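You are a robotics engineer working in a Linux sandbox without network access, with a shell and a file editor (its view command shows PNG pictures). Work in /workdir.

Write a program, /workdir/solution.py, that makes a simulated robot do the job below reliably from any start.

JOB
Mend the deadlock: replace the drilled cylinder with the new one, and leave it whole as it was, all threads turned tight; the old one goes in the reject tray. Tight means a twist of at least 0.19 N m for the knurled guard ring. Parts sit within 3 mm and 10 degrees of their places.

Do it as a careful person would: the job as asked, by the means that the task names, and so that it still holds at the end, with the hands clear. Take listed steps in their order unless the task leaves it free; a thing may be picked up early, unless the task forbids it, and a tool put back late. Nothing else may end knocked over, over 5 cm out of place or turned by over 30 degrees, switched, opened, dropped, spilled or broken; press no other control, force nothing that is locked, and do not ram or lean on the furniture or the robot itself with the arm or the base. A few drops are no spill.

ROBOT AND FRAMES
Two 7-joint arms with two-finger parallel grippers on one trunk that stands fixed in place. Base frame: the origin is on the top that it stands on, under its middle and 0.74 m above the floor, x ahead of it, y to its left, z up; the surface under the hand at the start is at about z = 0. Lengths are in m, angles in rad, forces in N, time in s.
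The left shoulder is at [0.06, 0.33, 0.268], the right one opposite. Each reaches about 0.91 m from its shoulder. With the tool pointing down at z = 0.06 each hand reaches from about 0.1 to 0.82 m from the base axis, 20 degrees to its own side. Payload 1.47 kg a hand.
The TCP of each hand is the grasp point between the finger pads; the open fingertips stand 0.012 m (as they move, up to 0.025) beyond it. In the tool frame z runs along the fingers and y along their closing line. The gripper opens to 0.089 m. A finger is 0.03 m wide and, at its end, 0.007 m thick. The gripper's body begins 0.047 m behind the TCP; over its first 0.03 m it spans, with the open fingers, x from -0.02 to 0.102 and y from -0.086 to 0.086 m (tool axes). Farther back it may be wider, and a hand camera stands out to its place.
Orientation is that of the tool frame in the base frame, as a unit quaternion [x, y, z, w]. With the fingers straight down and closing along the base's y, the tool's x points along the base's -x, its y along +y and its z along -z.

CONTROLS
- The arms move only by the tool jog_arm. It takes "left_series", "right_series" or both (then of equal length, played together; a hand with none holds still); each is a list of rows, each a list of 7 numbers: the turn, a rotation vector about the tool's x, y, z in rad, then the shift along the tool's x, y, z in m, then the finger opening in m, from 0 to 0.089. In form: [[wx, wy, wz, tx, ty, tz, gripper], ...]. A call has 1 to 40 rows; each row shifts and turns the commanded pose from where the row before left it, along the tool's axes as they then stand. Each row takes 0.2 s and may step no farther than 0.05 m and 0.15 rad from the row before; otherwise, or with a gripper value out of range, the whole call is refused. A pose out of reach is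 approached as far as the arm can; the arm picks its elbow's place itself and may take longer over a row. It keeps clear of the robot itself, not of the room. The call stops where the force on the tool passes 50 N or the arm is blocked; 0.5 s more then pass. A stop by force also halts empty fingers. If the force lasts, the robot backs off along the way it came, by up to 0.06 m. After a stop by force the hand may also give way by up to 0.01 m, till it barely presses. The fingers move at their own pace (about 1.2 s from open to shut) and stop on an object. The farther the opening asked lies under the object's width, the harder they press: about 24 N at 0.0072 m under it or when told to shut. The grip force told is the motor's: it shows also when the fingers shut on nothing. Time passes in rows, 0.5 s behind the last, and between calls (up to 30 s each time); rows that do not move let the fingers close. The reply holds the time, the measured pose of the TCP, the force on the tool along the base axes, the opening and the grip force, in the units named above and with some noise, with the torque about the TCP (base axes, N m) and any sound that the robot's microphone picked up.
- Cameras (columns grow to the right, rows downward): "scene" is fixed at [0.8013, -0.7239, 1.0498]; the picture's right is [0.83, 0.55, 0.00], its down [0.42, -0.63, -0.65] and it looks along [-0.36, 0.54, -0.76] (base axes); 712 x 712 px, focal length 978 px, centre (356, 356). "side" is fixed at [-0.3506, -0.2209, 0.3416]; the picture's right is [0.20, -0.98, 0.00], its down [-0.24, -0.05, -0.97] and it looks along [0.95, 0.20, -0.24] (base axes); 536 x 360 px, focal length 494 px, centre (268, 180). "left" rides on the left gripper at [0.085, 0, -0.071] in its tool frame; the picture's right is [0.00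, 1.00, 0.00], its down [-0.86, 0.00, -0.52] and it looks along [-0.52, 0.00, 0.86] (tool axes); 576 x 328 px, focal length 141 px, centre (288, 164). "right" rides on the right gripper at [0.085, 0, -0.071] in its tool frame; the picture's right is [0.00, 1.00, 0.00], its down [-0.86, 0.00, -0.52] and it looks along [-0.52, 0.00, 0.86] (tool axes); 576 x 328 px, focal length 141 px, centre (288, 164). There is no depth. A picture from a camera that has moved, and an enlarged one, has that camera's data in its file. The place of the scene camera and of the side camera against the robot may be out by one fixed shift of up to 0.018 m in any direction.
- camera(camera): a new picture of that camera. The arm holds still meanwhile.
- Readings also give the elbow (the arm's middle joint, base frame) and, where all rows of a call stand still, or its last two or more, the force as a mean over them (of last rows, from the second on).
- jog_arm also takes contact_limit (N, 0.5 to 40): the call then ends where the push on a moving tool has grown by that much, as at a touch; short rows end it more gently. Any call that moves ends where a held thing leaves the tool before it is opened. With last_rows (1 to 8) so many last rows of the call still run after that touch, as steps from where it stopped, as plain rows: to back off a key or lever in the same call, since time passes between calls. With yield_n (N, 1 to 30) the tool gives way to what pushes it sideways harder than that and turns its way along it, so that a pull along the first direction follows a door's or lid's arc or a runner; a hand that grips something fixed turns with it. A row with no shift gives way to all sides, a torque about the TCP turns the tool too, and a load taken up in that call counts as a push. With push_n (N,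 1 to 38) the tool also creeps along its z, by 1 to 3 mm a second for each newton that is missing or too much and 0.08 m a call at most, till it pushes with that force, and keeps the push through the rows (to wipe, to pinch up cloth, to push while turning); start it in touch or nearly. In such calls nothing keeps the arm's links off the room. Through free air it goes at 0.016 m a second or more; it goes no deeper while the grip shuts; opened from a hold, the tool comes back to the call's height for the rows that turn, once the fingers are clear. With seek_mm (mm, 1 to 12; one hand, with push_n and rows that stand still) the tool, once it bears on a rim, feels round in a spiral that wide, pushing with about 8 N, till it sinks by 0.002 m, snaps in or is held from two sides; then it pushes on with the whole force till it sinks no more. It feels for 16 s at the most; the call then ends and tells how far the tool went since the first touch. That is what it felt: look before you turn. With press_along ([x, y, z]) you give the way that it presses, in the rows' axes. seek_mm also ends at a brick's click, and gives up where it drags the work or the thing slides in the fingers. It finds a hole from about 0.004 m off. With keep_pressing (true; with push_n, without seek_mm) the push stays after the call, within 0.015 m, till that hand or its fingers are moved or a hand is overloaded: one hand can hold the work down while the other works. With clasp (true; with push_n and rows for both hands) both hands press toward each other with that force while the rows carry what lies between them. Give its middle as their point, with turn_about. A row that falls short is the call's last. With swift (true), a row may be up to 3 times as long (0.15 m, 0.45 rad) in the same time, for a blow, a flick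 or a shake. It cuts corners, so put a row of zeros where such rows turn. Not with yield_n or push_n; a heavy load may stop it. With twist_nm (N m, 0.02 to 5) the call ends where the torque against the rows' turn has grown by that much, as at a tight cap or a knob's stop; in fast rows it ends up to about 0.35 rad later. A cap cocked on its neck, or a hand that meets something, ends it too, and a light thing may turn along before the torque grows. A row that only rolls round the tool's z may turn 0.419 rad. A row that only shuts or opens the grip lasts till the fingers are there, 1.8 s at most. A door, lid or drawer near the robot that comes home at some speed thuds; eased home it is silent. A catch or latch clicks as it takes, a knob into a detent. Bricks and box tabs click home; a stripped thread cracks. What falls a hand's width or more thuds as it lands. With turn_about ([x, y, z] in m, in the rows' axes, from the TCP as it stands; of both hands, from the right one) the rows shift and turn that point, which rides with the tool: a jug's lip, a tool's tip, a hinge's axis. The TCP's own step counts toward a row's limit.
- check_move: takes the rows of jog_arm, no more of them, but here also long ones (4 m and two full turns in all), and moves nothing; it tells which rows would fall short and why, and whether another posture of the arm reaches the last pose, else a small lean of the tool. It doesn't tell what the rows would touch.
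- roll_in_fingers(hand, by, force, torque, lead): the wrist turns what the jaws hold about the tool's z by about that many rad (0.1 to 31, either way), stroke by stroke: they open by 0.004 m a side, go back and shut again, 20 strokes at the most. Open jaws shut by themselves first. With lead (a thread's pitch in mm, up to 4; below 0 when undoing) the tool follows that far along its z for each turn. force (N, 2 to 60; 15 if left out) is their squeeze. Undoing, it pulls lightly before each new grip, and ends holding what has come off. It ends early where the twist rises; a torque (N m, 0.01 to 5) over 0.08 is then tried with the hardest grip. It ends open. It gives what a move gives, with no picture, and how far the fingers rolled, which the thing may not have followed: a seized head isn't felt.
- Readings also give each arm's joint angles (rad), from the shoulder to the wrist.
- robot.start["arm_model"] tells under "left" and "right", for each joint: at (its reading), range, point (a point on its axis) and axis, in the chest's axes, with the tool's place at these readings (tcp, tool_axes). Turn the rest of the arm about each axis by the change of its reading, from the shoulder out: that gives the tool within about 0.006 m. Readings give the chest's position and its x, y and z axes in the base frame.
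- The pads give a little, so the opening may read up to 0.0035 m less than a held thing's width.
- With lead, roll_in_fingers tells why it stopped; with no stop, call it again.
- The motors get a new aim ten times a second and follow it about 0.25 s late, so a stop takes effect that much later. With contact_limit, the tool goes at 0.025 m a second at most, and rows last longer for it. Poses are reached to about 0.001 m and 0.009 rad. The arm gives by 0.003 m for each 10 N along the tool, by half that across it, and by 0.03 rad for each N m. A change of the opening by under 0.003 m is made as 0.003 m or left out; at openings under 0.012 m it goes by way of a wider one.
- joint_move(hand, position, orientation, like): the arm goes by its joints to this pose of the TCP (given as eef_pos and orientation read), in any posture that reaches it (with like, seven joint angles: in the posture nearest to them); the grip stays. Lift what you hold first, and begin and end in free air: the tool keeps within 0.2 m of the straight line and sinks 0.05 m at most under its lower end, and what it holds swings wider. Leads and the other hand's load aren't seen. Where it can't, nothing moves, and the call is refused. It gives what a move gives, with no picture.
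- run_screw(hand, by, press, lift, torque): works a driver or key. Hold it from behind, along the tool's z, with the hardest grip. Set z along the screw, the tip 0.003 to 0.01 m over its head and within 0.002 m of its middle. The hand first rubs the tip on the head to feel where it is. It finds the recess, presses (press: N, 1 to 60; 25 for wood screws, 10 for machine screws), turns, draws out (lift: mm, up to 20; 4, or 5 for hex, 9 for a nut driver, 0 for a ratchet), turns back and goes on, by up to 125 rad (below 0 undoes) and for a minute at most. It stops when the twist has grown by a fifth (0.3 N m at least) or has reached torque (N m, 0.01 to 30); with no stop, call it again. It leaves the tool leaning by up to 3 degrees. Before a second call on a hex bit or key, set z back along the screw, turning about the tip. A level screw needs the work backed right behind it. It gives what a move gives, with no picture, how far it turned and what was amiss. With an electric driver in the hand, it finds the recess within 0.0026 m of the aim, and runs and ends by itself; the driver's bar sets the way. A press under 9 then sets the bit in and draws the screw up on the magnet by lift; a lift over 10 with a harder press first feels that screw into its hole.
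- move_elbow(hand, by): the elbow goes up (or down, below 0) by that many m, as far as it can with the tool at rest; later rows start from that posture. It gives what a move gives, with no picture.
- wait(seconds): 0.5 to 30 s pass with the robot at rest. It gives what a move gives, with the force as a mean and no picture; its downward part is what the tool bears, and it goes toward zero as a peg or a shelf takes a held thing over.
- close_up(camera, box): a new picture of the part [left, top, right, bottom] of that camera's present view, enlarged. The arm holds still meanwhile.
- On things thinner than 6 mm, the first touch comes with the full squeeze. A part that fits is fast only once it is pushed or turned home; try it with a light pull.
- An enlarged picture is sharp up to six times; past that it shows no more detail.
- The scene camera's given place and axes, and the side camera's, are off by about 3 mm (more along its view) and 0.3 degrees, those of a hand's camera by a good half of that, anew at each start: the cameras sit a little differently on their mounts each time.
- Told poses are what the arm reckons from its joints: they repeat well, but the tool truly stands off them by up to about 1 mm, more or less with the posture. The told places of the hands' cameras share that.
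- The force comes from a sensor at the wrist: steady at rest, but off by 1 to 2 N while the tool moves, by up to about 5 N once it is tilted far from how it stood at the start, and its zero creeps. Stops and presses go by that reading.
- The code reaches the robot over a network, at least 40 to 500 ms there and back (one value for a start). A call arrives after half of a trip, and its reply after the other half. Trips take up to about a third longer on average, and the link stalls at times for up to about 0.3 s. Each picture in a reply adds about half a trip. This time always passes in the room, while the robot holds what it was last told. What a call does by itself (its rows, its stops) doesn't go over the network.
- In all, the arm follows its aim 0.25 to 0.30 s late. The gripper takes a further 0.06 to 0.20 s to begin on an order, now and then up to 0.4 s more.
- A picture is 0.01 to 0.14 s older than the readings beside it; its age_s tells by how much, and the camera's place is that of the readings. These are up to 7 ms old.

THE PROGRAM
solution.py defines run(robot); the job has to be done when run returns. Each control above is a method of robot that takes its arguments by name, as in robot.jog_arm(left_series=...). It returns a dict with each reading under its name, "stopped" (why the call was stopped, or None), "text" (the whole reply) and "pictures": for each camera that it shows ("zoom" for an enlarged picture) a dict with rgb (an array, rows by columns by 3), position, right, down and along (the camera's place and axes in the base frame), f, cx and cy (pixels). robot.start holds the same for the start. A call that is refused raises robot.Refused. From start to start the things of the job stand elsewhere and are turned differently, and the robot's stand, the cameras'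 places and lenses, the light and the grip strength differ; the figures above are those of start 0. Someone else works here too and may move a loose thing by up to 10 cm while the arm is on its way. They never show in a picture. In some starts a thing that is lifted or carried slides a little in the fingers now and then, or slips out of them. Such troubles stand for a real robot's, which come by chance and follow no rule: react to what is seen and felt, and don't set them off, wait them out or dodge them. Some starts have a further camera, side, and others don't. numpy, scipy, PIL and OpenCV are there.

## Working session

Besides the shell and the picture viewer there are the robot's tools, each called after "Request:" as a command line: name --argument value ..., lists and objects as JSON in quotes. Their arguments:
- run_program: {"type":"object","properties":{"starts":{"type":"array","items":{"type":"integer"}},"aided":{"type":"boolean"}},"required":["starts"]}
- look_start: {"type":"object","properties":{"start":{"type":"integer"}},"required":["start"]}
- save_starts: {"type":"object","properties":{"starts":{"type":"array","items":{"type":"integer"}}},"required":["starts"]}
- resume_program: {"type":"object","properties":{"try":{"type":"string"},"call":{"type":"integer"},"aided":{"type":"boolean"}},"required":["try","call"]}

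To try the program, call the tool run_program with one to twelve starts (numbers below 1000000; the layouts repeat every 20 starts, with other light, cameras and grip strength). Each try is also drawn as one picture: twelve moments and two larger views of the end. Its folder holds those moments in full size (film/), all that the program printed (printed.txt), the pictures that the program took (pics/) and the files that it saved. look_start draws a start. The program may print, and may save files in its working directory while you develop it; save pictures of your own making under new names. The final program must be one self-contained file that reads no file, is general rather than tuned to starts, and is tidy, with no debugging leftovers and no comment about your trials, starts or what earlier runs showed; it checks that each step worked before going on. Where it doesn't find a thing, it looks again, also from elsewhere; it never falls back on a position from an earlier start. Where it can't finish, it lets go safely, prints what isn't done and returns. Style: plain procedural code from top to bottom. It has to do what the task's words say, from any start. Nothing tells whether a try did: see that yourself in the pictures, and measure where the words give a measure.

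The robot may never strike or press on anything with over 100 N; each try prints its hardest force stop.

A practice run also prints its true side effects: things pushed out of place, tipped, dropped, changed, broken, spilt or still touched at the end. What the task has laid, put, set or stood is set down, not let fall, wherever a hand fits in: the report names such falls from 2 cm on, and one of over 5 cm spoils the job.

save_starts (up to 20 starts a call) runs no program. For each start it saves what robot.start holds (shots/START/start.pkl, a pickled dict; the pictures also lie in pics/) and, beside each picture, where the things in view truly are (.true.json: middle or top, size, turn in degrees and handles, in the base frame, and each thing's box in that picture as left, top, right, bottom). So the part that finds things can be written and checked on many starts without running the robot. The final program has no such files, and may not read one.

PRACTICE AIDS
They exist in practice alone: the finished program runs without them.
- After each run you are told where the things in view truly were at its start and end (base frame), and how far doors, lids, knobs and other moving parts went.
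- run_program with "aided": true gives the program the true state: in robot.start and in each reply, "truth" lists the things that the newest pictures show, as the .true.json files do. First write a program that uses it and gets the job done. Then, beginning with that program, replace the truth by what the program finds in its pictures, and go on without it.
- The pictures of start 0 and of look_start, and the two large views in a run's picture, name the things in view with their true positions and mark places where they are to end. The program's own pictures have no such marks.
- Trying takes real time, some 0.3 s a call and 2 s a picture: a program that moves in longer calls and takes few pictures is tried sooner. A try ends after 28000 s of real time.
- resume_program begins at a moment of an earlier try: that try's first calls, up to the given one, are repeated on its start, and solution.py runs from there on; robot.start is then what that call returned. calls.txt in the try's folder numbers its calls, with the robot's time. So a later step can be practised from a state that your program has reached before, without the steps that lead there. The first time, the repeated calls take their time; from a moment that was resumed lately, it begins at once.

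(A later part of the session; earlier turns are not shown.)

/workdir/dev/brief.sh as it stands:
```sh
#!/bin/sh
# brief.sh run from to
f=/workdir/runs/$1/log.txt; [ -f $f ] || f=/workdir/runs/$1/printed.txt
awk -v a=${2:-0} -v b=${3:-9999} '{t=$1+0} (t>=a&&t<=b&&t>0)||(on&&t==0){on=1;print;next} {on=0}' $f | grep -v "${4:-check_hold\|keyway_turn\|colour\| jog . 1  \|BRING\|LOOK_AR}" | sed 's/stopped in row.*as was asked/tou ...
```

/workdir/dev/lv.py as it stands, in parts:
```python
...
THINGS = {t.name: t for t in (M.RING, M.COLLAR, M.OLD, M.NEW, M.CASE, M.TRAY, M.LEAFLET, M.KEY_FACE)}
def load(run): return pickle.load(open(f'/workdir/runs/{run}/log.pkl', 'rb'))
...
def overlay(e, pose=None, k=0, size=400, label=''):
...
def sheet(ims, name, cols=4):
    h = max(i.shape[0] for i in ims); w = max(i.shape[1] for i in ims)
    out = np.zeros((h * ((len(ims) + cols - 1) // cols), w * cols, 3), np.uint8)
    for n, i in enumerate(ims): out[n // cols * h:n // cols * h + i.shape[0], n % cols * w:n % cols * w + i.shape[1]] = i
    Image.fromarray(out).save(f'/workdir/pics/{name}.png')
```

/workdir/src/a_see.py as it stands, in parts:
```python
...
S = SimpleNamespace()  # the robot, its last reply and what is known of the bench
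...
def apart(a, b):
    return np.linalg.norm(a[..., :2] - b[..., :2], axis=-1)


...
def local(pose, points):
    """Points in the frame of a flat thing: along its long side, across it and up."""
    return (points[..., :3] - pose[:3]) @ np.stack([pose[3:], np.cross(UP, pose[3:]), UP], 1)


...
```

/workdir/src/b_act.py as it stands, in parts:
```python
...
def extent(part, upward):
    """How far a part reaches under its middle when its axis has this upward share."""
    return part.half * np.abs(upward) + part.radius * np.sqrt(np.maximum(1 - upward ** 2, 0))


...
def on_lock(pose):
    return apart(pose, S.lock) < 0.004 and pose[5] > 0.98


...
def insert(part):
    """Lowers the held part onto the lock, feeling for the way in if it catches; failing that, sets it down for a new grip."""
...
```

```bash
cd /workdir; cat dev/lv.py; dev/brief.sh 015_start34 150 1100 | grep "plan_\|DROP\|study\|trying" | cut -c1-150 | head -90
```

```text
"""overlay helper for the dev log"""
import pickle, sys, importlib, numpy as np, cv2
sys.path.insert(0, '/workdir')
import types
src = open('/workdir/src/a_see.py').read() + open('/workdir/src/b_act.py').read()
M = types.ModuleType('M'); exec(compile(src, 'M', 'exec'), M.__dict__)
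from PIL import Image
THINGS = {t.name: t for t in (M.RING, M.COLLAR, M.OLD, M.NEW, M.CASE, M.TRAY, M.LEAFLET, M.KEY_FACE)}
def load(run): return pickle.load(open(f'/workdir/runs/{run}/log.pkl', 'rb'))
def setup(e):
    vars(M.S).update(e['state']); M.S.where = e['where']; M.S.taken = []; M.S.vacant = []; M.S.balked = []
    return [M.make_view(v) for v in e['views']]
def overlay(e, pose=None, k=0, size=400, label=''):
    v = e['views'][k]; vv = types.SimpleNamespace(**v)
    pose = e['pose'] if pose is None else pose
    vars(M.S).update(e['state'])
    im = np.ascontiguousarray(v['rgb']); sc = size / im.shape[0]
    im = cv2.resize(im, None, fx=sc, fy=sc, interpolation=cv2.INTER_AREA if sc < 1 else cv2.INTER_CUBIC)
    if pose is not None:
        pts, _ = M.outline(THINGS[e['name']], pose[None], vv.position)
        for p in (M.project(vv, pts[0]) + 0.5) * sc: cv2.circle(im, (int(p[0]), int(p[1])), 1, (0, 255, 0), -1)
    cv2.putText(im, label or '%s %s %.2f t%.0f' % (e['who'], e['name'][:8], e['score'], e['t']), (3, 14), 0, 0.45, (255, 255, 0), 1)
    return im
def sheet(ims, name, cols=4):
    h = max(i.shape[0] for i in ims); w = max(i.shape[1] for i in ims)
    out = np.zeros((h * ((len(ims) + cols - 1) // cols), w * cols, 3), np.uint8)
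    for n, i in enumerate(ims): out[n // cols * h:n // cols * h + i.shape[0], n % cols * w:n % cols * w + i.shape[1]] = i
    Image.fromarray(out).save(f'/workdir/pics/{name}.png')
 152.6 plan_release [221.5 346.7 55.8] wrist -0.19 lean -0.20
 162.6 plan_grip [220.2 346.8 53.4] wrist -0.10 lean -0.20 cost 1
 164.1 plan_grip [224.9 -44.6 50. ] wrist -0.10 lean 0.00 cost 0
 184.0 plan_grip [227.1 19.4 49.6] wrist 2.30 lean 0.00 cost 0
 189.2 plan_grip [226.6 19.1 50. ] wrist 2.30 lean 0.00 cost 0
 199.1 DROP new cylinder [62.7 19.6 64. ]
the new cylinder was let slip; trying again
 201.4 plan_grip [218.9 86.4 94. ] wrist 1.50 lean 0.00 cost 0
 227.5 fit study new cylinder s=0.49 [230.2 20.8 17.5] dir 99.8 tilt 87.9 ERR [ 2.2 -1.2 3.5] yaw 11.0 tilt 90
 227.5 plan_grip [231.5 13.4 31.4] wrist -0.32 lean -0.50 cost 2
 242.4 plan_release [238.5 -25.7 30.6] wrist -2.03 lean 0.95
 256.5 plan_grip [221.1 -25.5 50. ] wrist -2.00 lean 0.00 cost 0
 258.7 plan_grip [223.7 -25.3 50. ] wrist -2.00 lean 0.00 cost 0
the new cylinder slipped out of the fingers; trying again
 269.4 plan_grip [223.9 -25. 50. ] wrist -2.00 lean 0.00 cost 0
 271.0 plan_grip [224.1 -25.9 50. ] wrist -2.00 lean 0.00 cost 0
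 280.4 DROP new cylinder [74.9 20.4 64. ]
the new cylinder was let slip; trying again
 282.4 plan_grip [219.6 74.2 94. ] wrist -1.60 lean 0.00 cost 0
 307.4 fit study new cylinder s=0.55 [190.2 24. 17.6] dir 4.7 tilt 87.9 ERR [-0.8 -2. 3.6] yaw -86.0 tilt 90
 307.4 plan_grip [190.2 24. 29.6] wrist -1.89 lean 0.00 cost 50
 307.4 plan_grip [190.2 24. 27.5] wrist -0.40 lean 0.00 cost 0
the new cylinder slipped out of the fingers; trying again
 323.3 plan_grip [190.5 23.1 45.2] wrist -0.40 lean 0.00 cost 0
 349.7 fit study new cylinder s=0.47 [186.3 33.3 17.6] dir -176.5 tilt 93.7 ERR [-0.7 -1.7 3.6] yaw -87.0 tilt 90
 349.7 plan_grip [193.9 33.8 31.4] wrist 1.21 lean -0.50 cost 56
 349.7 plan_grip [186.3 33.3 27.5] wrist -0.40 lean 0.00 cost 2
 362.6 plan_release [199.8 -26.4 26. ] wrist -0.40 lean 0.00
 369.9 plan_grip [201.1 -24.9 45.7] wrist -0.40 lean 0.00 cost 0
 395.8 fit study new cylinder s=0.50 [199.9 -24.2 17.4] dir -2.0 tilt 87.1 ERR [-1.1 -1.2 3.4] yaw -91.0 tilt 90
 395.8 plan_grip [198.7 -24.1 29.4] wrist -1.98 lean -0.10 cost 1
 405.9 plan_release [199.1 -26.5 25.8] wrist -1.20 lean -0.05
 408.2 DROP new cylinder [175.6 1.2 14.5]
the new cylinder was let slip; trying again
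 420.7 fit study new cylinder s=0.09 [183.6 -52.3 5.2] dir -0.1 tilt 116.1 ERR [-44.4 51.7 -8.8] yaw -62.0 tilt 90
 446.6 fit study new cylinder s=0.55 [ 227.4 -102.9 17.2] dir 27.3 tilt 93.4 ERR [-0.6 1.1 3.2] yaw -62.0 tilt 90
 446.6 plan_grip [ 220.6 -106.4 31.4] wrist -1.45 lean -0.50 cost 2
 462.6 plan_release [237.2 -25.7 30.7] wrist -2.03 lean 0.95
 475.0 plan_grip [220.8 -26.4 50. ] wrist -1.20 lean 0.00 cost 0
 478.6 plan_grip [224.5 -27. 50. ] wrist -1.20 lean 0.00 cost 0
 488.5 DROP new cylinder [75.3 19.6 64. ]
the new cylinder was let slip; trying again
 490.6 plan_grip [218.8 73.8 94. ] wrist -1.70 lean 0.00 cost 0
 515.9 fit study new cylinder s=0.50 [296. 2.8 17.5] dir 62.1 tilt 92.5 ERR [ 0. -0.2 3.5] yaw 151.0 tilt 90
 515.9 plan_grip [296.4 3.5 31.1] wrist 2.03 lean -0.40 cost 3
 532.0 plan_release [213.8 -34.4 26.2] wrist 1.83 lean 0.95
 534.4 DROP new cylinder [173.7 35.6 14.5]
the new cylinder was let slip; trying again
 545.7 fit study new cylinder s=0.11 [211. -8.1 7.8] dir 100.8 tilt 90.1 ERR [ 8. -41.1 -6.2] yaw 179.0 tilt 90
 571.3 fit study new cylinder s=0.47 [204.2 32.2 17.6] dir 87.8 tilt 85.9 ERR [ 1.2 -0.8 3.6] yaw 179.0 tilt 90
 571.3 plan_grip [204.2 33.4 29.5] wrist -0.49 lean 0.10 cost 2
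 583.0 plan_release [200.2 -49.1 25.6] wrist -0.60 lean 0.17
 603.9 fit study new cylinder s=0.54 [202.8 -51.9 17.4] dir 76.4 tilt 92.8 ERR [ 1.8 -0.9 3.4] yaw 166.0 tilt 90
 603.9 plan_grip [206.4 -37. 29.6] wrist -0.62 lean 0.90 cost 3
the fingers met something on their way to the new cylinder; trying again
 632.2 fit study new cylinder s=0.53 [203. -51.9 17.6] dir 76.9 tilt 92.5 ERR [ 2. -0.9 3.6] yaw 166.0 tilt 90
 632.2 plan_grip [200.5 -62.3 31.1] wrist -0.57 lean -0.40 cost 1
 646.4 plan_release [197.3 -60.7 27.2] wrist -0.59 lean -0.44
 667.3 fit study new cylinder s=0.53 [201.3 -50.8 17.6] dir 76.2 tilt 92.8 ERR [ 2.3 -0.8 3.6] yaw 166.0 tilt 90
 667.3 plan_grip [198.8 -61.2 31.1] wrist -0.58 lean -0.40 cost 1
 681.6 plan_release [197. -61.9 26.8] wrist -0.58 lean -0.45
 703.8 fit study new cylinder s=0.50 [197.8 -50.1 17.7] dir 76.1 tilt 93.5 ERR [ 1.8 -1.1 3.7] yaw 166.0 tilt 90
 703.8 plan_grip [195.2 -60.5 31.1] wrist -0.58 lean -0.40 cost 1
 718.6 plan_release [197.3 -60.7 27.1] wrist -0.59 lean -0.46
 739.3 fit study new cylinder s=0.56 [199.9 -50.1 17.6] dir 76.4 tilt 92.8 ERR [ 1.9 -1.1 3.6] yaw 166.0 tilt 90
 739.3 plan_grip [197.4 -60.5 31.1] wrist -0.57 lean -0.40 cost 1
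 753.5 plan_release [197. -62.1 26.8] wrist -0.58 lean -0.46
 774.0 fit study new cylinder s=0.54 [199.4 -50.9 17.4] dir 76.8 tilt 92.7 ERR [ 1.4 -0.9 3.4] yaw 166.0 tilt 90
 774.0 plan_grip [196.9 -61.4 31.1] wrist -0.57 lean -0.40 cost 1
 788.5 plan_release [193.7 -34.2 27.4] wrist -0.98 lean -0.45
 810.6 fit study new cylinder s=0.47 [200.3 -25.8 17.7] dir 56.0 tilt 92.8 ERR [ 1.3 -1.8 3.7] yaw 144.0 tilt 90
 810.6 plan_grip [207.6 -14.9 30.5] wrist -1.00 lean 0.80 cost 3
 827.4 plan_release [193.7 -34.3 37.1] wrist -0.98 lean -0.60
 838.8 plan_grip [200.8 -24.1 50. ] wrist -1.00 lean 0.00 cost 0
 840.7 plan_grip [200. -25.7 50. ] wrist -1.00 lean 0.00 cost 0
 857.9 plan_grip [200.2 148.6 80.4] wrist 0.20 lean 0.00 cost 2
 859.2 plan_grip [296.5 33.8 26.1] wrist 0.20 lean 0.00 cost 0
 861.8 plan_grip [311.8 42.6 26.1] wrist 0.60 lean 0.00 cost 0
 879.4 plan_grip [199.7 149. 79.1] wrist 0.60 lean 0.00 cost 2
 880.8 plan_grip [374.8 96.7 25.2] wrist 0.60 lean 0.00 cost 0
 883.8 plan_grip [374.7 96.9 25.2] wrist 0.60 lean 0.00 cost 0
 908.3 plan_grip [200.6 148.4 77.1] wrist 0.60 lean 0.00 cost 0
 983.6 plan_grip [199.9 148.9 77.1] wrist 2.10 lean 0.00 cost 0
```

View /workdir/runs/015_start31/film.png

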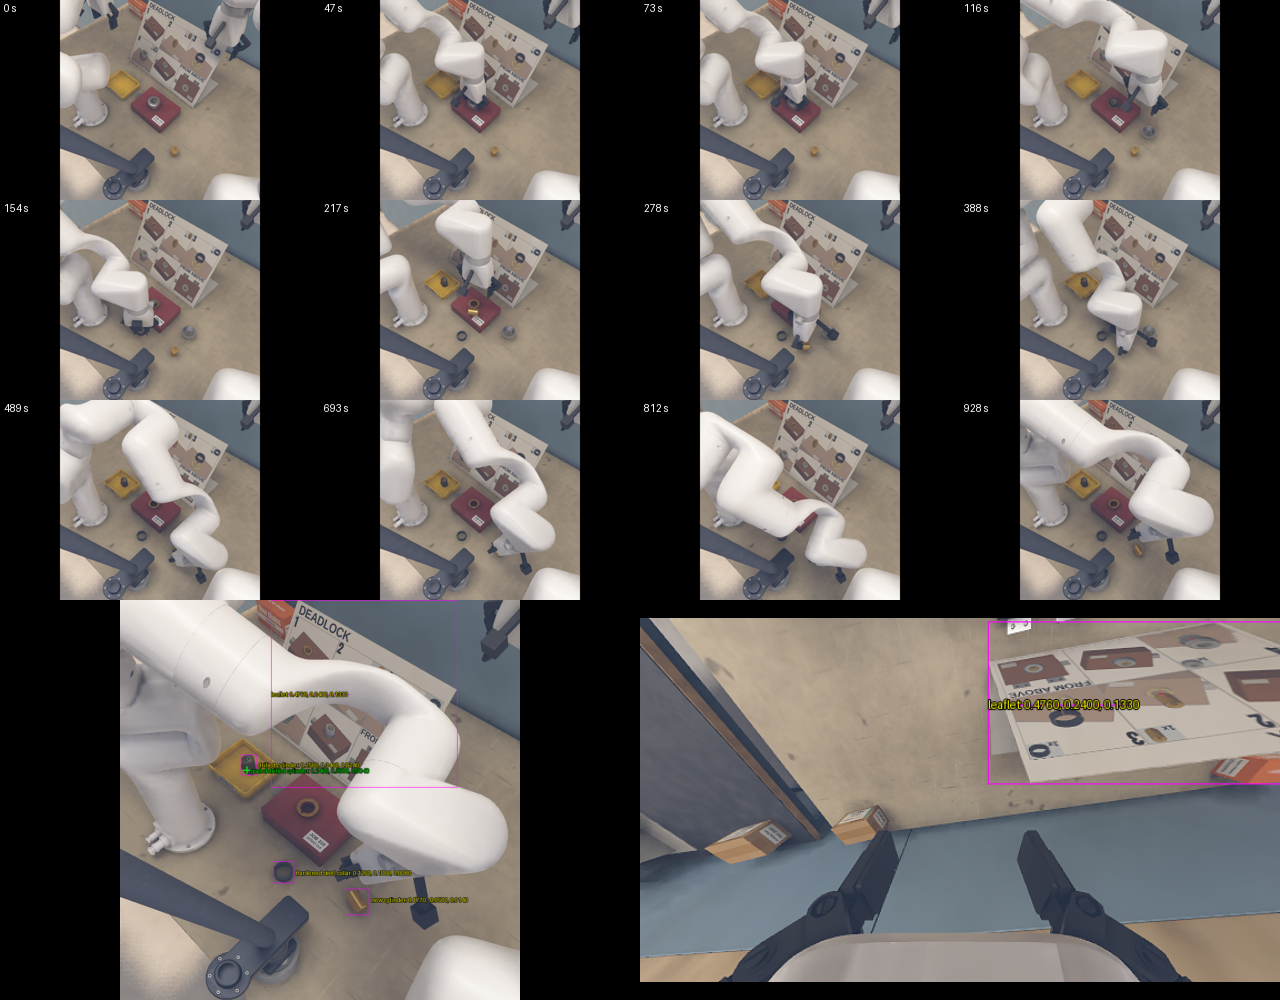

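```bash
cd /workdir; grep -n "^ 453.5" runs/015_start31/log.txt; awk '$1>603 && $1<620' runs/015_start34/log.txt | cut -c1-420; grep -n "stopped in row" runs/01[45]*/log.txt runs/014*/printed.txt 2>/dev/null | grep -v "as was asked" | cut -c1-400 | head -20; grep -i "force stop" runs/015_start31/printed.txt runs/015_start34/printed.txt; tail -5 runs/015_start31/printed.txt | cut -c1-600
```

```text
209: 453.5  jog l 18 {'contact_limit': 6} [180.9 -37.9  36. ] F [0.2, 0.4, 0.2] Tz 0.05 w 0.0482 0.0 q [2.079, 0.848, -2.723] stopped in row 18 (left hand): the force on the tool passed its limit at 50 N (the readings are from after the stop)
 603.9   fit study new cylinder s=0.54 [202.8 -51.9  17.4] dir 76.4 tilt 92.8 ERR [ 1.8 -0.9  3.4] yaw 166.0 tilt 90 n=982 2.4s
 603.9    colour new cylinder 0.33 True
 603.9   fit keyway_turn keyway s=0.30 [208.2 -32.6  16.4] dir -127.6 tilt 90.0 ERR [ 7.2 18.4  2.4] yaw 166.0 tilt 90 n=79 0.0s
 603.9 PICK new cylinder lock
 603.9    plan_grip [206.4 -37.   29.6] wrist -0.62 lean 0.90 cost 3
 617.0  jog l 18 {'contact_limit': 6} [205.8 -38.1  37.5] F [-1.0, -0.9, -0.1] Tz 0.08 w 0.0476 0.0 q [2.053, 0.73, -2.798] stopped in row 18 (left hand): the force on the tool changed by as much as was asked
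 618.2  jog l 1  [206.3 -37.6  37.1] F [-0.8, -0.4, 0.1] Tz 0.09 w 0.0636 0.1 q [2.053, 0.733, -2.801] 
 619.9 LOOK_AROUND [202.8 -51.9  17.4] 0.04
runs/015_start20/log.txt:180: 359.5  jog r 35 {'twist_nm': 0.14} [450.1 -49.7  71.8] F [-2.4, -0.1, 0.2] Tz -0.23 w 0.0547 23.6 q [0.504, 0.752, 1.367] stopped in row 32 (right hand): the torque grew by the amount asked
runs/015_start21/log.txt:192: 402.3  jog r 3  [ 359.5 -413.1   71.5] F [0.2, 0.2, 0.2] Tz 0.0 w 0.0404 0.1 q [-0.204, 0.576, -1.756] stopped in row 3 (right hand): the held thing left the tool
runs/015_start21/log.txt:228: 494.3  jog r 35 {'twist_nm': 0.14} [ 283.9 -212.1   71.9] F [-0.1, -0.2, 0.4] Tz -0.01 w 0.0548 24.9 q [0.459, 0.672, 1.508] stopped in row 33 (right hand): the torque grew by the amount asked
runs/015_start24/log.txt:314: 600.5  jog r 35 {'twist_nm': 0.14} [ 353.4 -282.6   71.5] F [-2.4, -0.8, 0.2] Tz -0.17 w 0.0559 28.6 q [0.265, 0.59, 1.562] stopped in row 32 (right hand): the torque grew by the amount asked
runs/015_start25/log.txt:178: 346.0  jog r 35 {'twist_nm': 0.14} [ 282.6 -283.4   72.3] F [-1.5, -0.4, 2.9] Tz -0.18 w 0.0563 27.8 q [0.007, 0.672, 1.852] stopped in row 33 (right hand): the torque grew by the amount asked
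runs/015_start27/log.txt:165: 287.7  jog r 10 {'push_n': 10, 'seek_mm': 3} [ 284.  -213.3   72.3] F [0.0, 0.5, -1.0] Tz -0.02 w 0.0548 26.0 q [-0.059, 0.625, -1.587] the right tool went since the first touch: [-0.0007, -0.0014, -0.0045] | stopped in row 10 (right hand): it sank and bears again, or is held from two sides
runs/015_start27/log.txt:186: 351.1  jog r 35 {'twist_nm': 0.14} [ 283.2 -212.3   72.2] F [-0.7, -1.1, 0.9] Tz -0.2 w 0.0548 26.2 q [0.476, 0.677, 1.424] stopped in row 32 (right hand): the torque grew by the amount asked
runs/015_start30/log.txt:195: 415.4  jog l 10 {'push_n': 10, 'seek_mm': 3} [252.5 200.5  80. ] F [0.9, -0.1, -2.1] Tz -0.01 w 0.0565 27.8 q [0.597, 0.812, -0.045] the left tool went since the first touch: [0.0019, 0.001, -0.0015] | stopped in row 10 (left hand): it sank and bears again, or is held from two sides
runs/015_start30/log.txt:237: 492.0  jog l 10 {'push_n': 10, 'seek_mm': 3} [250.3 201.6  72. ] F [4.9, -1.9, -6.1] Tz -0.02 w 0.0547 28.2 q [-0.066, 0.66, -1.651] the left tool went since the first touch: [0.0002, 0.0017, -0.0052] | stopped in row 10 (left hand): it sank and bears again, or is held from two sides
runs/015_start30/log.txt:258: 556.8  jog l 35 {'twist_nm': 0.14} [249.1 200.1  71.6] F [-2.6, 0.6, 1.2] Tz -0.15 w 0.0547 27.8 q [-0.18, 0.668, -1.716] stopped in row 33 (left hand): the torque grew by the amount asked
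runs/015_start31/log.txt:209: 453.5  jog l 18 {'contact_limit': 6} [180.9 -37.9  36. ] F [0.2, 0.4, 0.2] Tz 0.05 w 0.0482 0.0 q [2.079, 0.848, -2.723] stopped in row 18 (left hand): the force on the tool passed its limit at 50 N (the readings are from after the stop)
runs/015_start32/log.txt:201: 427.2  jog l 10 {'push_n': 10, 'seek_mm': 3} [248.9 250.3  80.5] F [0.1, 0.1, -1.0] Tz 0.01 w 0.0291 27.8 q [0.269, 0.808, -0.185] the left tool went since the first touch: [-0.0013, 0.0003, -0.0217] | stopped in row 10 (left hand): it sank and bears again, or is held from two sides
runs/015_start32/log.txt:260: 534.8  jog l 35 {'twist_nm': 0.14} [249.6 249.9  72.6] F [0.1, -0.2, 1.2] Tz -0.01 w 0.0548 27.7 q [-0.394, 0.778, -1.522] stopped in row 32 (left hand): the torque grew by the amount asked
runs/015_start33/log.txt:193: 342.4  jog l 35 {'twist_nm': 0.14} [250.7 149.9  71.5] F [-0.8, 0.8, 0.6] Tz -0.21 w 0.0547 27.9 q [-0.175, 0.607, -1.606] stopped in row 32 (left hand): the torque grew by the amount asked
runs/015_start34/log.txt:142: 266.8  jog l 3  [223.1 -24.8  96.5] F [-0.4, -0.4, 0.2] Tz 0.0 w 0.0144 0.1 q [0.031, 0.668, -2.03] stopped in row 3 (left hand): the held thing left the tool
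runs/015_start34/log.txt:174: 320.9  jog l 3  [190.5  23.7  86.3] F [-0.3, -0.2, 0.3] Tz 0.01 w 0.025 1.5 q [0.33, 0.658, -0.653] stopped in row 3 (left hand): the held thing left the tool
runs/015_start34/log.txt:464: 906.1  jog l 10 {'push_n': 10, 'seek_mm': 3} [201.8 148.8  76.9] F [0.2, -1.3, -2.5] Tz 0.04 w 0.055 28.0 q [0.572, 0.784, 0.195] the left tool went since the first touch: [-0.0004, -0.0001, -0.0034] | stopped in row 10 (left hand): it sank and bears again, or is held from two sides
runs/015_start34/log.txt:485: 966.7  jog l 35 {'twist_nm': 0.14} [201.  150.5  72.2] F [0.8, -1.7, 0.7] Tz -0.18 w 0.055 27.9 q [-0.147, 0.674, -1.639] stopped in row 32 (left hand): the torque grew by the amount asked
runs/015_start38/log.txt:185: 318.9  jog l 10 {'push_n': 10, 'seek_mm': 3} [250.2 249.8  74.7] F [1.0, -0.2, -2.7] Tz -0.06 w 0.0561 28.4 q [0.372, 0.784, 0.56] the left tool went since the first touch: [-0.0012, 0.0007, -0.0041] | stopped in row 10 (left hand): it sank and bears again, or is held from two sides
runs/015_start38/log.txt:206: 381.0  jog l 35 {'twist_nm': 0.14} [250.2 250.5  71.7] F [-1.0, 1.0, 0.3] Tz -0.03 w 0.0558 27.7 q [-0.471, 0.791, -1.501] stopped in row 32 (left hand): the torque grew by the amount asked
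the new cylinder could not be brought to the lock; not done: put the new cylinder in, put the collar back, screw the guard ring tight
```

```bash
cd /workdir; cat > /tmp/t5.py <<'E'
import sys; sys.path.insert(0,'/workdir/dev')
import lv, numpy as np
L=lv.load('015_start22')
ims=[]
for e in L:
    if e['who']=='study' and round(e['t']) in (194,600,226):
        for k in range(3): ims.append(lv.overlay(e,k=k,size=400))
lv.sheet(ims,'a',3)
E
python /tmp/t5.py
```

```text
(no output)
```

View /workdir/pics/a.png

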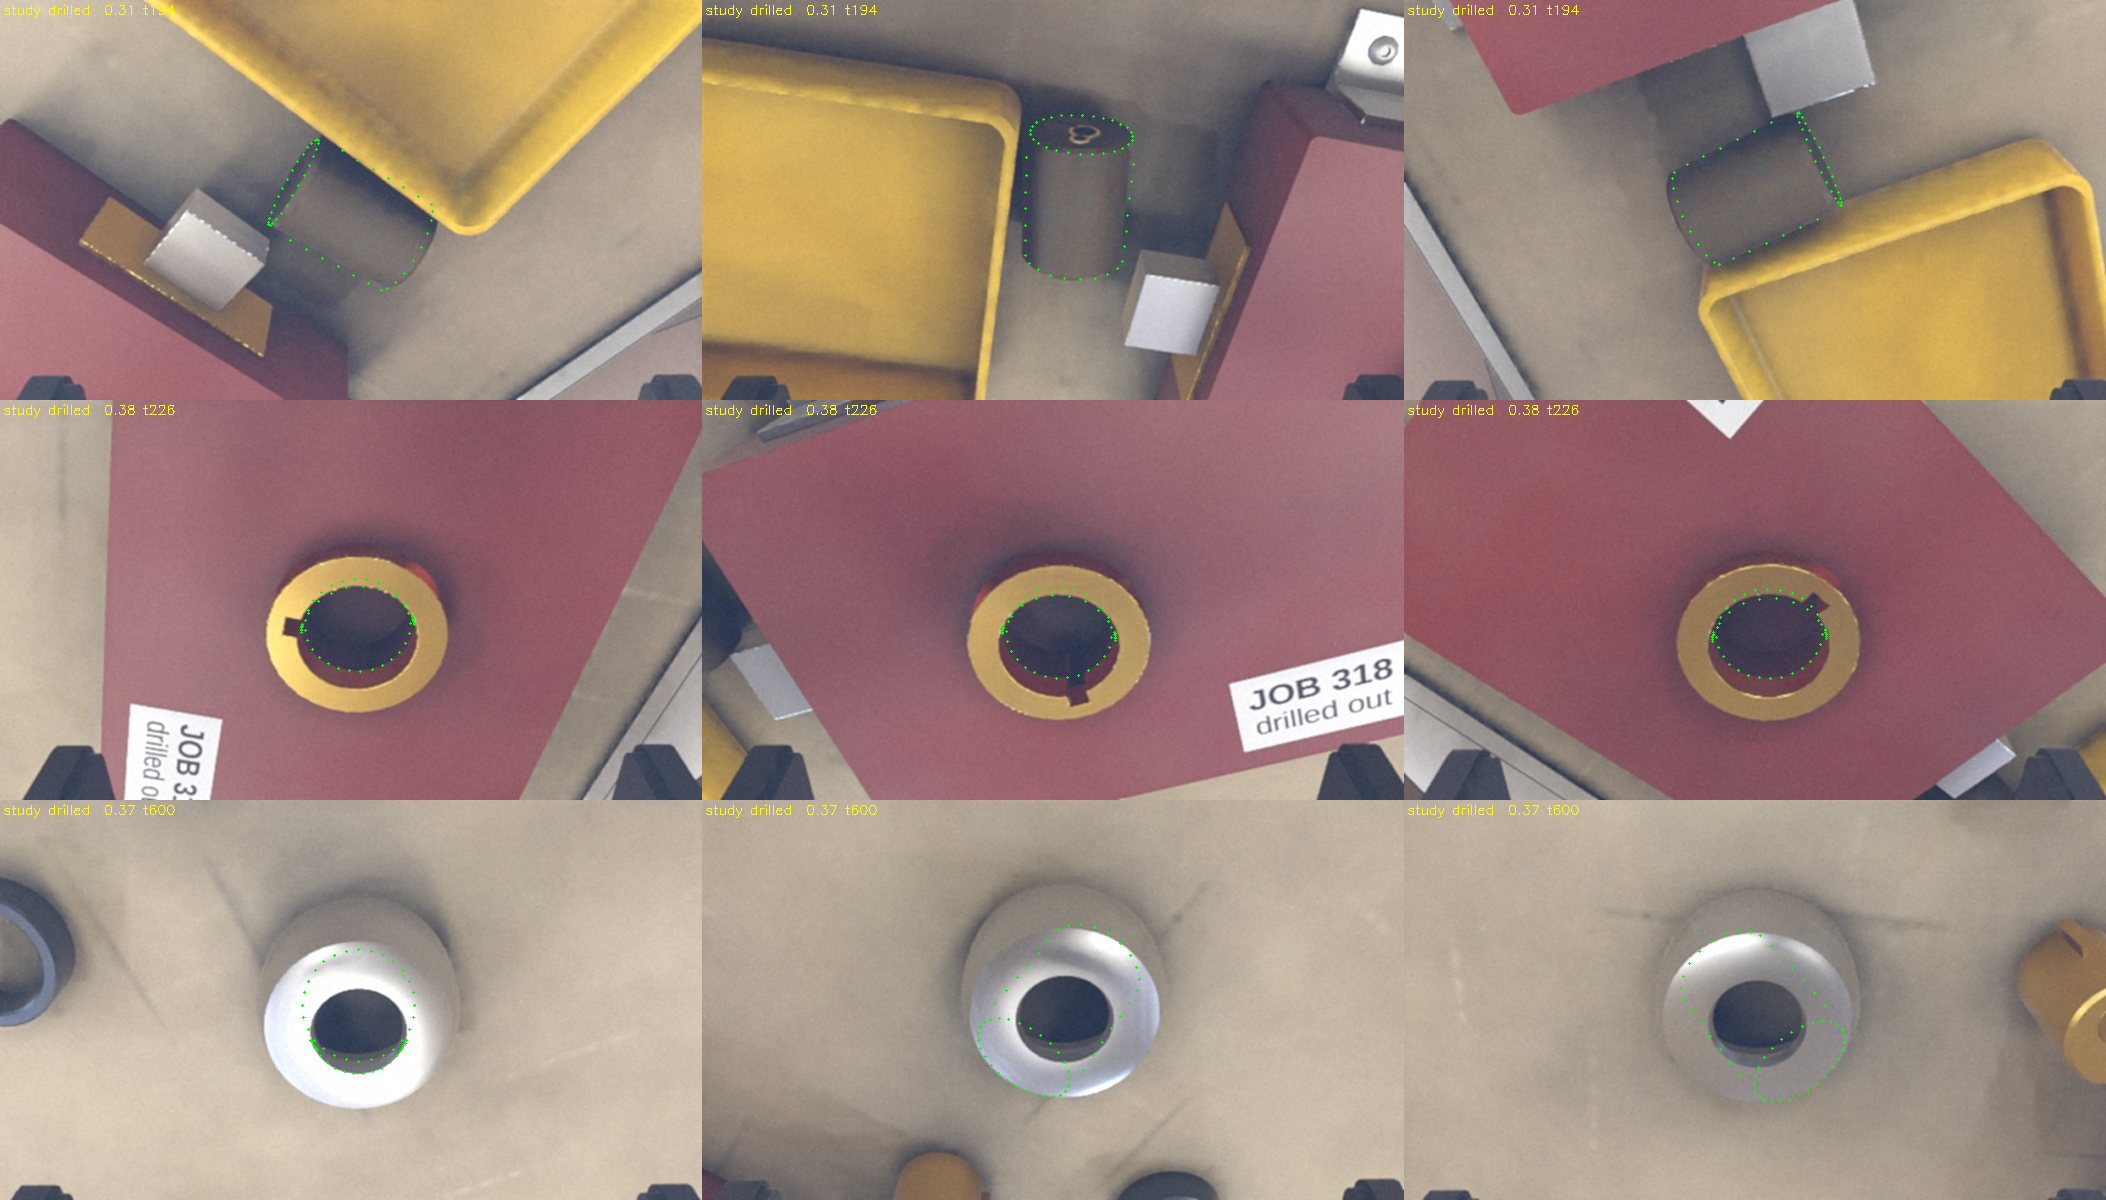

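```bash
cd /workdir; cat > /tmp/t6.py <<'E'
import sys,glob,os; sys.path.insert(0,'/workdir/dev')
import lv, numpy as np
M=lv.M
N={'guard ring': 'knurled guard ring', 'collar': 'hardened steel collar'}
rows=[]
for f in sorted(glob.glob('/workdir/runs/01[245]*/log.pkl')):
    run=f.split('/')[-2]
    try: L=lv.load(run)
    except Exception as ex: print(run,ex); continue
    for e in L:
        if e['who']=='study' and e['pose'] is not None:
            t=e['truth'].get(N.get(e['name'],e['name']))
            if not t: continue
            err=np.linalg.norm(e['pose'][:3]-t['centre'])
            vars(M.S).update(e['state']); part=lv.THINGS[e['name']]; p=e['pose']
            low=p[2]-M.extent(part,p[5])
            near=[n[:6] for n,w in e['where'].items() if n!=e['name'] and M.apart(w,p)<0.03 and not M.on_lock(w)]
            rows.append((e['score'],err<0.008,run,round(e['t']),e['name'][:8],'low %.0f'%(1000*low),'tilt %.0f'%np.degrees(np.arccos(p[5])),'err %.0f'%(err*1000),np.round(M.local(M.S.lock,p)[:2]*1000),near))
rows.sort(key=lambda r:r[0])
print(len(rows), sum(r[1] for r in rows))
for r in rows:
    if r[0]>0.22 and (r[0]<0.42 or not r[1]): print('%.2f'%r[0],*r[1:])
E
python /tmp/t6.py
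```

```text
263 170
0.22 False 015_start22 1196 drilled  low -39 tilt 77 err 108 [-212.  -73.] []
0.23 False 014_start31 999 guard ri low 24 tilt 172 err 8015 [2. 1.] []
0.24 False 014_start28 278 new cyli low -6 tilt 31 err 18 [ 180. -147.] []
0.24 False 014_start31 893 guard ri low 38 tilt 90 err 8030 [27. 50.] []
0.24 False 014_start31 688 guard ri low 37 tilt 90 err 8026 [32. 50.] []
0.25 False 014_start31 405 guard ri low 29 tilt 17 err 8011 [ 6. -1.] []
0.26 False 014_start31 529 guard ri low -4 tilt 77 err 8112 [-146.  -21.] []
0.26 False 015_start21 246 drilled  low 8 tilt 69 err 50 [-198.   29.] []
0.26 False 014_start23 198 new cyli low 2 tilt 112 err 230 [-154.   35.] []
0.26 False 015_start22 1106 drilled  low 9 tilt 109 err 43 [-163.   36.] []
0.26 False 015_start22 655 drilled  low 3 tilt 86 err 89 [-208.   -3.] []
0.26 False 015_start22 565 drilled  low 42 tilt 90 err 204 [ 60. -51.] []
0.26 False 015_start22 783 drilled  low 10 tilt 69 err 40 [-166.   34.] []
0.27 False 015_start22 832 drilled  low -5 tilt 22 err 29 [-197.    5.] []
0.28 False 014_start31 776 guard ri low 30 tilt 16 err 8022 [-2.  6.] []
0.28 False 015_start22 1125 drilled  low 8 tilt 113 err 42 [-164.   36.] []
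0.28 False 012_start37 325 collar low 7 tilt 90 err 47 [102. -51.] []
0.28 False 014_start31 1095 guard ri low -3 tilt 81 err 8139 [-147.   20.] []
0.28 False 014_start31 739 guard ri low 31 tilt 14 err 8018 [-5. -4.] []
0.29 False 015_start22 800 drilled  low 7 tilt 71 err 59 [-164.  -40.] []
0.29 False 014_start31 438 guard ri low 30 tilt 16 err 8018 [-5. -4.] []
0.29 False 015_start22 850 drilled  low 4 tilt 96 err 143 [-154.  145.] []
0.29 False 012_start26 373 new cyli low -11 tilt 85 err 88 [ 45. -82.] []
0.30 True 015_start22 513 drilled  low 2 tilt 88 err 4 [-122.   26.] []
0.30 False 014_start31 913 guard ri low -1 tilt 87 err 8104 [  7. 146.] []
0.31 False 015_start22 709 drilled  low 6 tilt 79 err 142 [-249.  -41.] []
0.31 False 014_start23 183 new cyli low -3 tilt 110 err 154 [-152.  -41.] []
0.31 False 014_start31 490 guard ri low 40 tilt 117 err 7950 [ 60. -35.] []
0.31 True 015_start22 194 drilled  low 2 tilt 89 err 4 [-121.   26.] []
0.32 True 015_start22 500 drilled  low 2 tilt 89 err 3 [-122.   26.] []
0.32 False 014_start31 1056 guard ri low -5 tilt 76 err 8197 [-184.   66.] []
0.32 False 014_start31 665 guard ri low -1 tilt 88 err 8103 [  6. 144.] []
0.32 False 015_start22 178 drilled  low 36 tilt 68 err 134 [ 1. -1.] []
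0.33 False 015_start22 677 drilled  low 2 tilt 84 err 79 [-198.    1.] []
0.33 False 014_start31 630 guard ri low 5 tilt 84 err 8049 [ 80. 145.] []
0.34 False 014_start31 959 guard ri low 1 tilt 90 err 8135 [-33. 147.] []
0.34 False 015_start22 1052 drilled  low 42 tilt 79 err 192 [-0.  0.] []
0.35 False 015_start32 315 new cyli low 43 tilt 83 err 218 [0. 0.] []
0.35 False 014_start31 859 guard ri low 1 tilt 82 err 8050 [ 81. 148.] []
0.35 False 015_start32 300 new cyli low 36 tilt 66 err 215 [ 1. -1.] []
0.35 True 015_start22 730 drilled  low 2 tilt 89 err 4 [-122.   26.] []
0.35 True 014_start23 383 new cyli low -1 tilt 87 err 2 [-146. -195.] []
0.36 False 014_start31 833 guard ri low -1 tilt 83 err 8046 [ 81. 141.] []
0.36 False 012_start32 276 collar low 32 tilt 58 err 528 [ 70. -50.] []
0.36 True 014_start23 277 new cyli low -1 tilt 87 err 1 [-146. -195.] []
0.37 False 015_start22 321 drilled  low 13 tilt 10 err 128 [-1. -2.] []
0.37 False 014_start31 587 guard ri low 1 tilt 87 err 8043 [ 80. 137.] []
0.37 False 015_start22 600 drilled  low -3 tilt 35 err 355 [229. -17.] ['guard ']
0.37 False 012_start32 199 collar low 33 tilt 55 err 528 [ 69. -49.] []
0.37 False 012_start32 353 collar low 33 tilt 58 err 527 [ 70. -50.] []
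0.37 False 012_start32 379 collar low 33 tilt 58 err 527 [ 70. -50.] []
0.37 False 014_start31 606 guard ri low 5 tilt 83 err 8047 [ 80. 141.] []
0.37 True 012_start31 201 guard ri low 1 tilt 89 err 1 [175.  22.] []
0.38 False 012_start32 405 collar low 33 tilt 58 err 528 [ 70. -50.] []
0.38 True 014_start23 322 new cyli low -1 tilt 87 err 2 [-146. -195.] []
0.38 False 012_start32 457 collar low 33 tilt 58 err 527 [ 70. -50.] []
0.38 False 012_start32 328 collar low 33 tilt 57 err 527 [ 70. -50.] []
0.38 False 012_start32 431 collar low 33 tilt 58 err 528 [ 70. -50.] []
0.38 False 012_start32 302 collar low 33 tilt 58 err 527 [ 70. -50.] []
0.38 True 015_start31 336 new cyli low 2 tilt 87 err 3 [110. -71.] []
0.38 False 015_start22 226 drilled  low 7 tilt 2 err 127 [ 0. -0.] []
0.38 False 012_start32 251 collar low 33 tilt 58 err 527 [ 70. -50.] []
0.39 False 012_start32 226 collar low 33 tilt 58 err 527 [ 70. -50.] []
0.39 True 014_start23 362 new cyli low -1 tilt 87 err 1 [-146. -195.] []
0.39 False 012_start32 174 collar low 33 tilt 125 err 534 [ 64. -49.] []
0.39 False 015_start22 264 drilled  low 6 tilt 2 err 126 [-0. -0.] []
0.39 False 015_start22 895 drilled  low 8 tilt 9 err 195 [ 3. -3.] []
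0.39 True 014_start23 229 new cyli low -1 tilt 87 err 1 [-146. -195.] []
0.39 True 014_start23 300 new cyli low -1 tilt 86 err 2 [-146. -195.] []
0.40 False 015_start22 361 drilled  low 6 tilt 3 err 127 [ 0. -1.] []
0.40 True 012_start23 456 new cyli low -0 tilt 90 err 3 [ -71. -155.] []
0.40 False 015_start22 412 drilled  low 7 tilt 2 err 127 [-0. -1.] []
0.40 True 012_start23 307 new cyli low -1 tilt 93 err 3 [ -71. -155.] []
0.40 True 012_start23 494 new cyli low 1 tilt 86 err 6 [ -71. -152.] []
0.40 True 014_start23 431 new cyli low -1 tilt 86 err 2 [-146. -195.] []
0.40 True 012_start23 344 new cyli low 2 tilt 92 err 6 [ -71. -152.] []
0.41 True 015_start24 406 new cyli low 2 tilt 87 err 4 [  53. -190.] []
0.41 True 014_start23 472 new cyli low -1 tilt 87 err 2 [-146. -195.] []
0.41 True 014_start28 88 new cyli low 2 tilt 87 err 4 [-112.  -59.] []
0.41 True 012_start23 196 new cyli low 1 tilt 95 err 6 [ -72. -153.] []
0.41 False 015_start22 1006 drilled  low 7 tilt 1 err 192 [-0. -0.] []
0.41 True 014_start30 247 new cyli low -1 tilt 3 err 1 [-48. -84.] []
0.41 True 014_start30 374 new cyli low -0 tilt 1 err 1 [-48. -85.] []
0.41 True 014_start28 303 new cyli low 2 tilt 92 err 4 [ 192. -158.] []
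0.42 True 014_start23 341 new cyli low -1 tilt 87 err 2 [-146. -195.] []
0.42 True 014_start30 101 new cyli low -1 tilt 2 err 1 [-48. -85.] []
0.42 True 012_start23 158 new cyli low 3 tilt 90 err 6 [ -71. -152.] []
0.42 True 012_start23 269 new cyli low 1 tilt 86 err 6 [ -71. -152.] []
0.43 False 015_start22 952 drilled  low 9 tilt 9 err 195 [3. 3.] []
0.45 False 012_start37 555 collar low 34 tilt 70 err 97 [ 61. -53.] []
0.47 False 015_start22 463 drilled  low 9 tilt 9 err 123 [-5. -2.] []
0.47 False 012_start37 606 collar low 34 tilt 70 err 97 [ 61. -53.] []
0.48 False 012_start37 477 collar low 34 tilt 70 err 97 [ 61. -53.] []
0.49 False 014_start22 226 guard ri low 0 tilt 179 err 150 [ -10. -153.] []
0.50 False 012_start37 530 collar low 34 tilt 70 err 97 [ 61. -53.] []
0.51 False 012_start37 685 collar low 35 tilt 70 err 100 [ 57. -52.] []
0.51 False 012_start37 581 collar low 34 tilt 70 err 97 [ 61. -53.] []
0.51 False 014_start22 251 guard ri low 1 tilt 180 err 150 [ -10. -153.] []
0.51 False 012_start37 633 collar low 34 tilt 70 err 97 [ 61. -53.] []
0.51 False 012_start37 426 collar low 35 tilt 70 err 97 [ 61. -53.] []
0.52 False 015_start32 181 drilled  low 9 tilt 10 err 72 [ 4. -4.] []
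0.52 False 012_start37 503 collar low 35 tilt 70 err 97 [ 61. -53.] []
0.52 False 012_start37 659 collar low 37 tilt 70 err 101 [ 58. -52.] []
0.52 False 012_start37 451 collar low 35 tilt 70 err 97 [ 61. -53.] []
0.53 False 014_start22 203 guard ri low 0 tilt 179 err 150 [ -10. -153.] []
0.55 False 012_start37 406 collar low 35 tilt 111 err 97 [ 61. -53.] []
0.56 False 014_start24 393 guard ri low 0 tilt 180 err 37 [178.   1.] []
0.58 False 014_start22 180 guard ri low 1 tilt 180 err 150 [ -10. -153.] []
0.58 False 015_start22 1072 drilled  low 0 tilt 1 err 334 [139. -30.] ['new cy']
0.62 False 014_start31 240 guard ri low 1 tilt 179 err 55 [ 100. -152.] []
0.64 False 015_start22 546 drilled  low 1 tilt 0 err 269 [139. -30.] ['new cy']
0.74 False 012_start37 266 collar low 1 tilt 1 err 100 [  94. -161.] []
```

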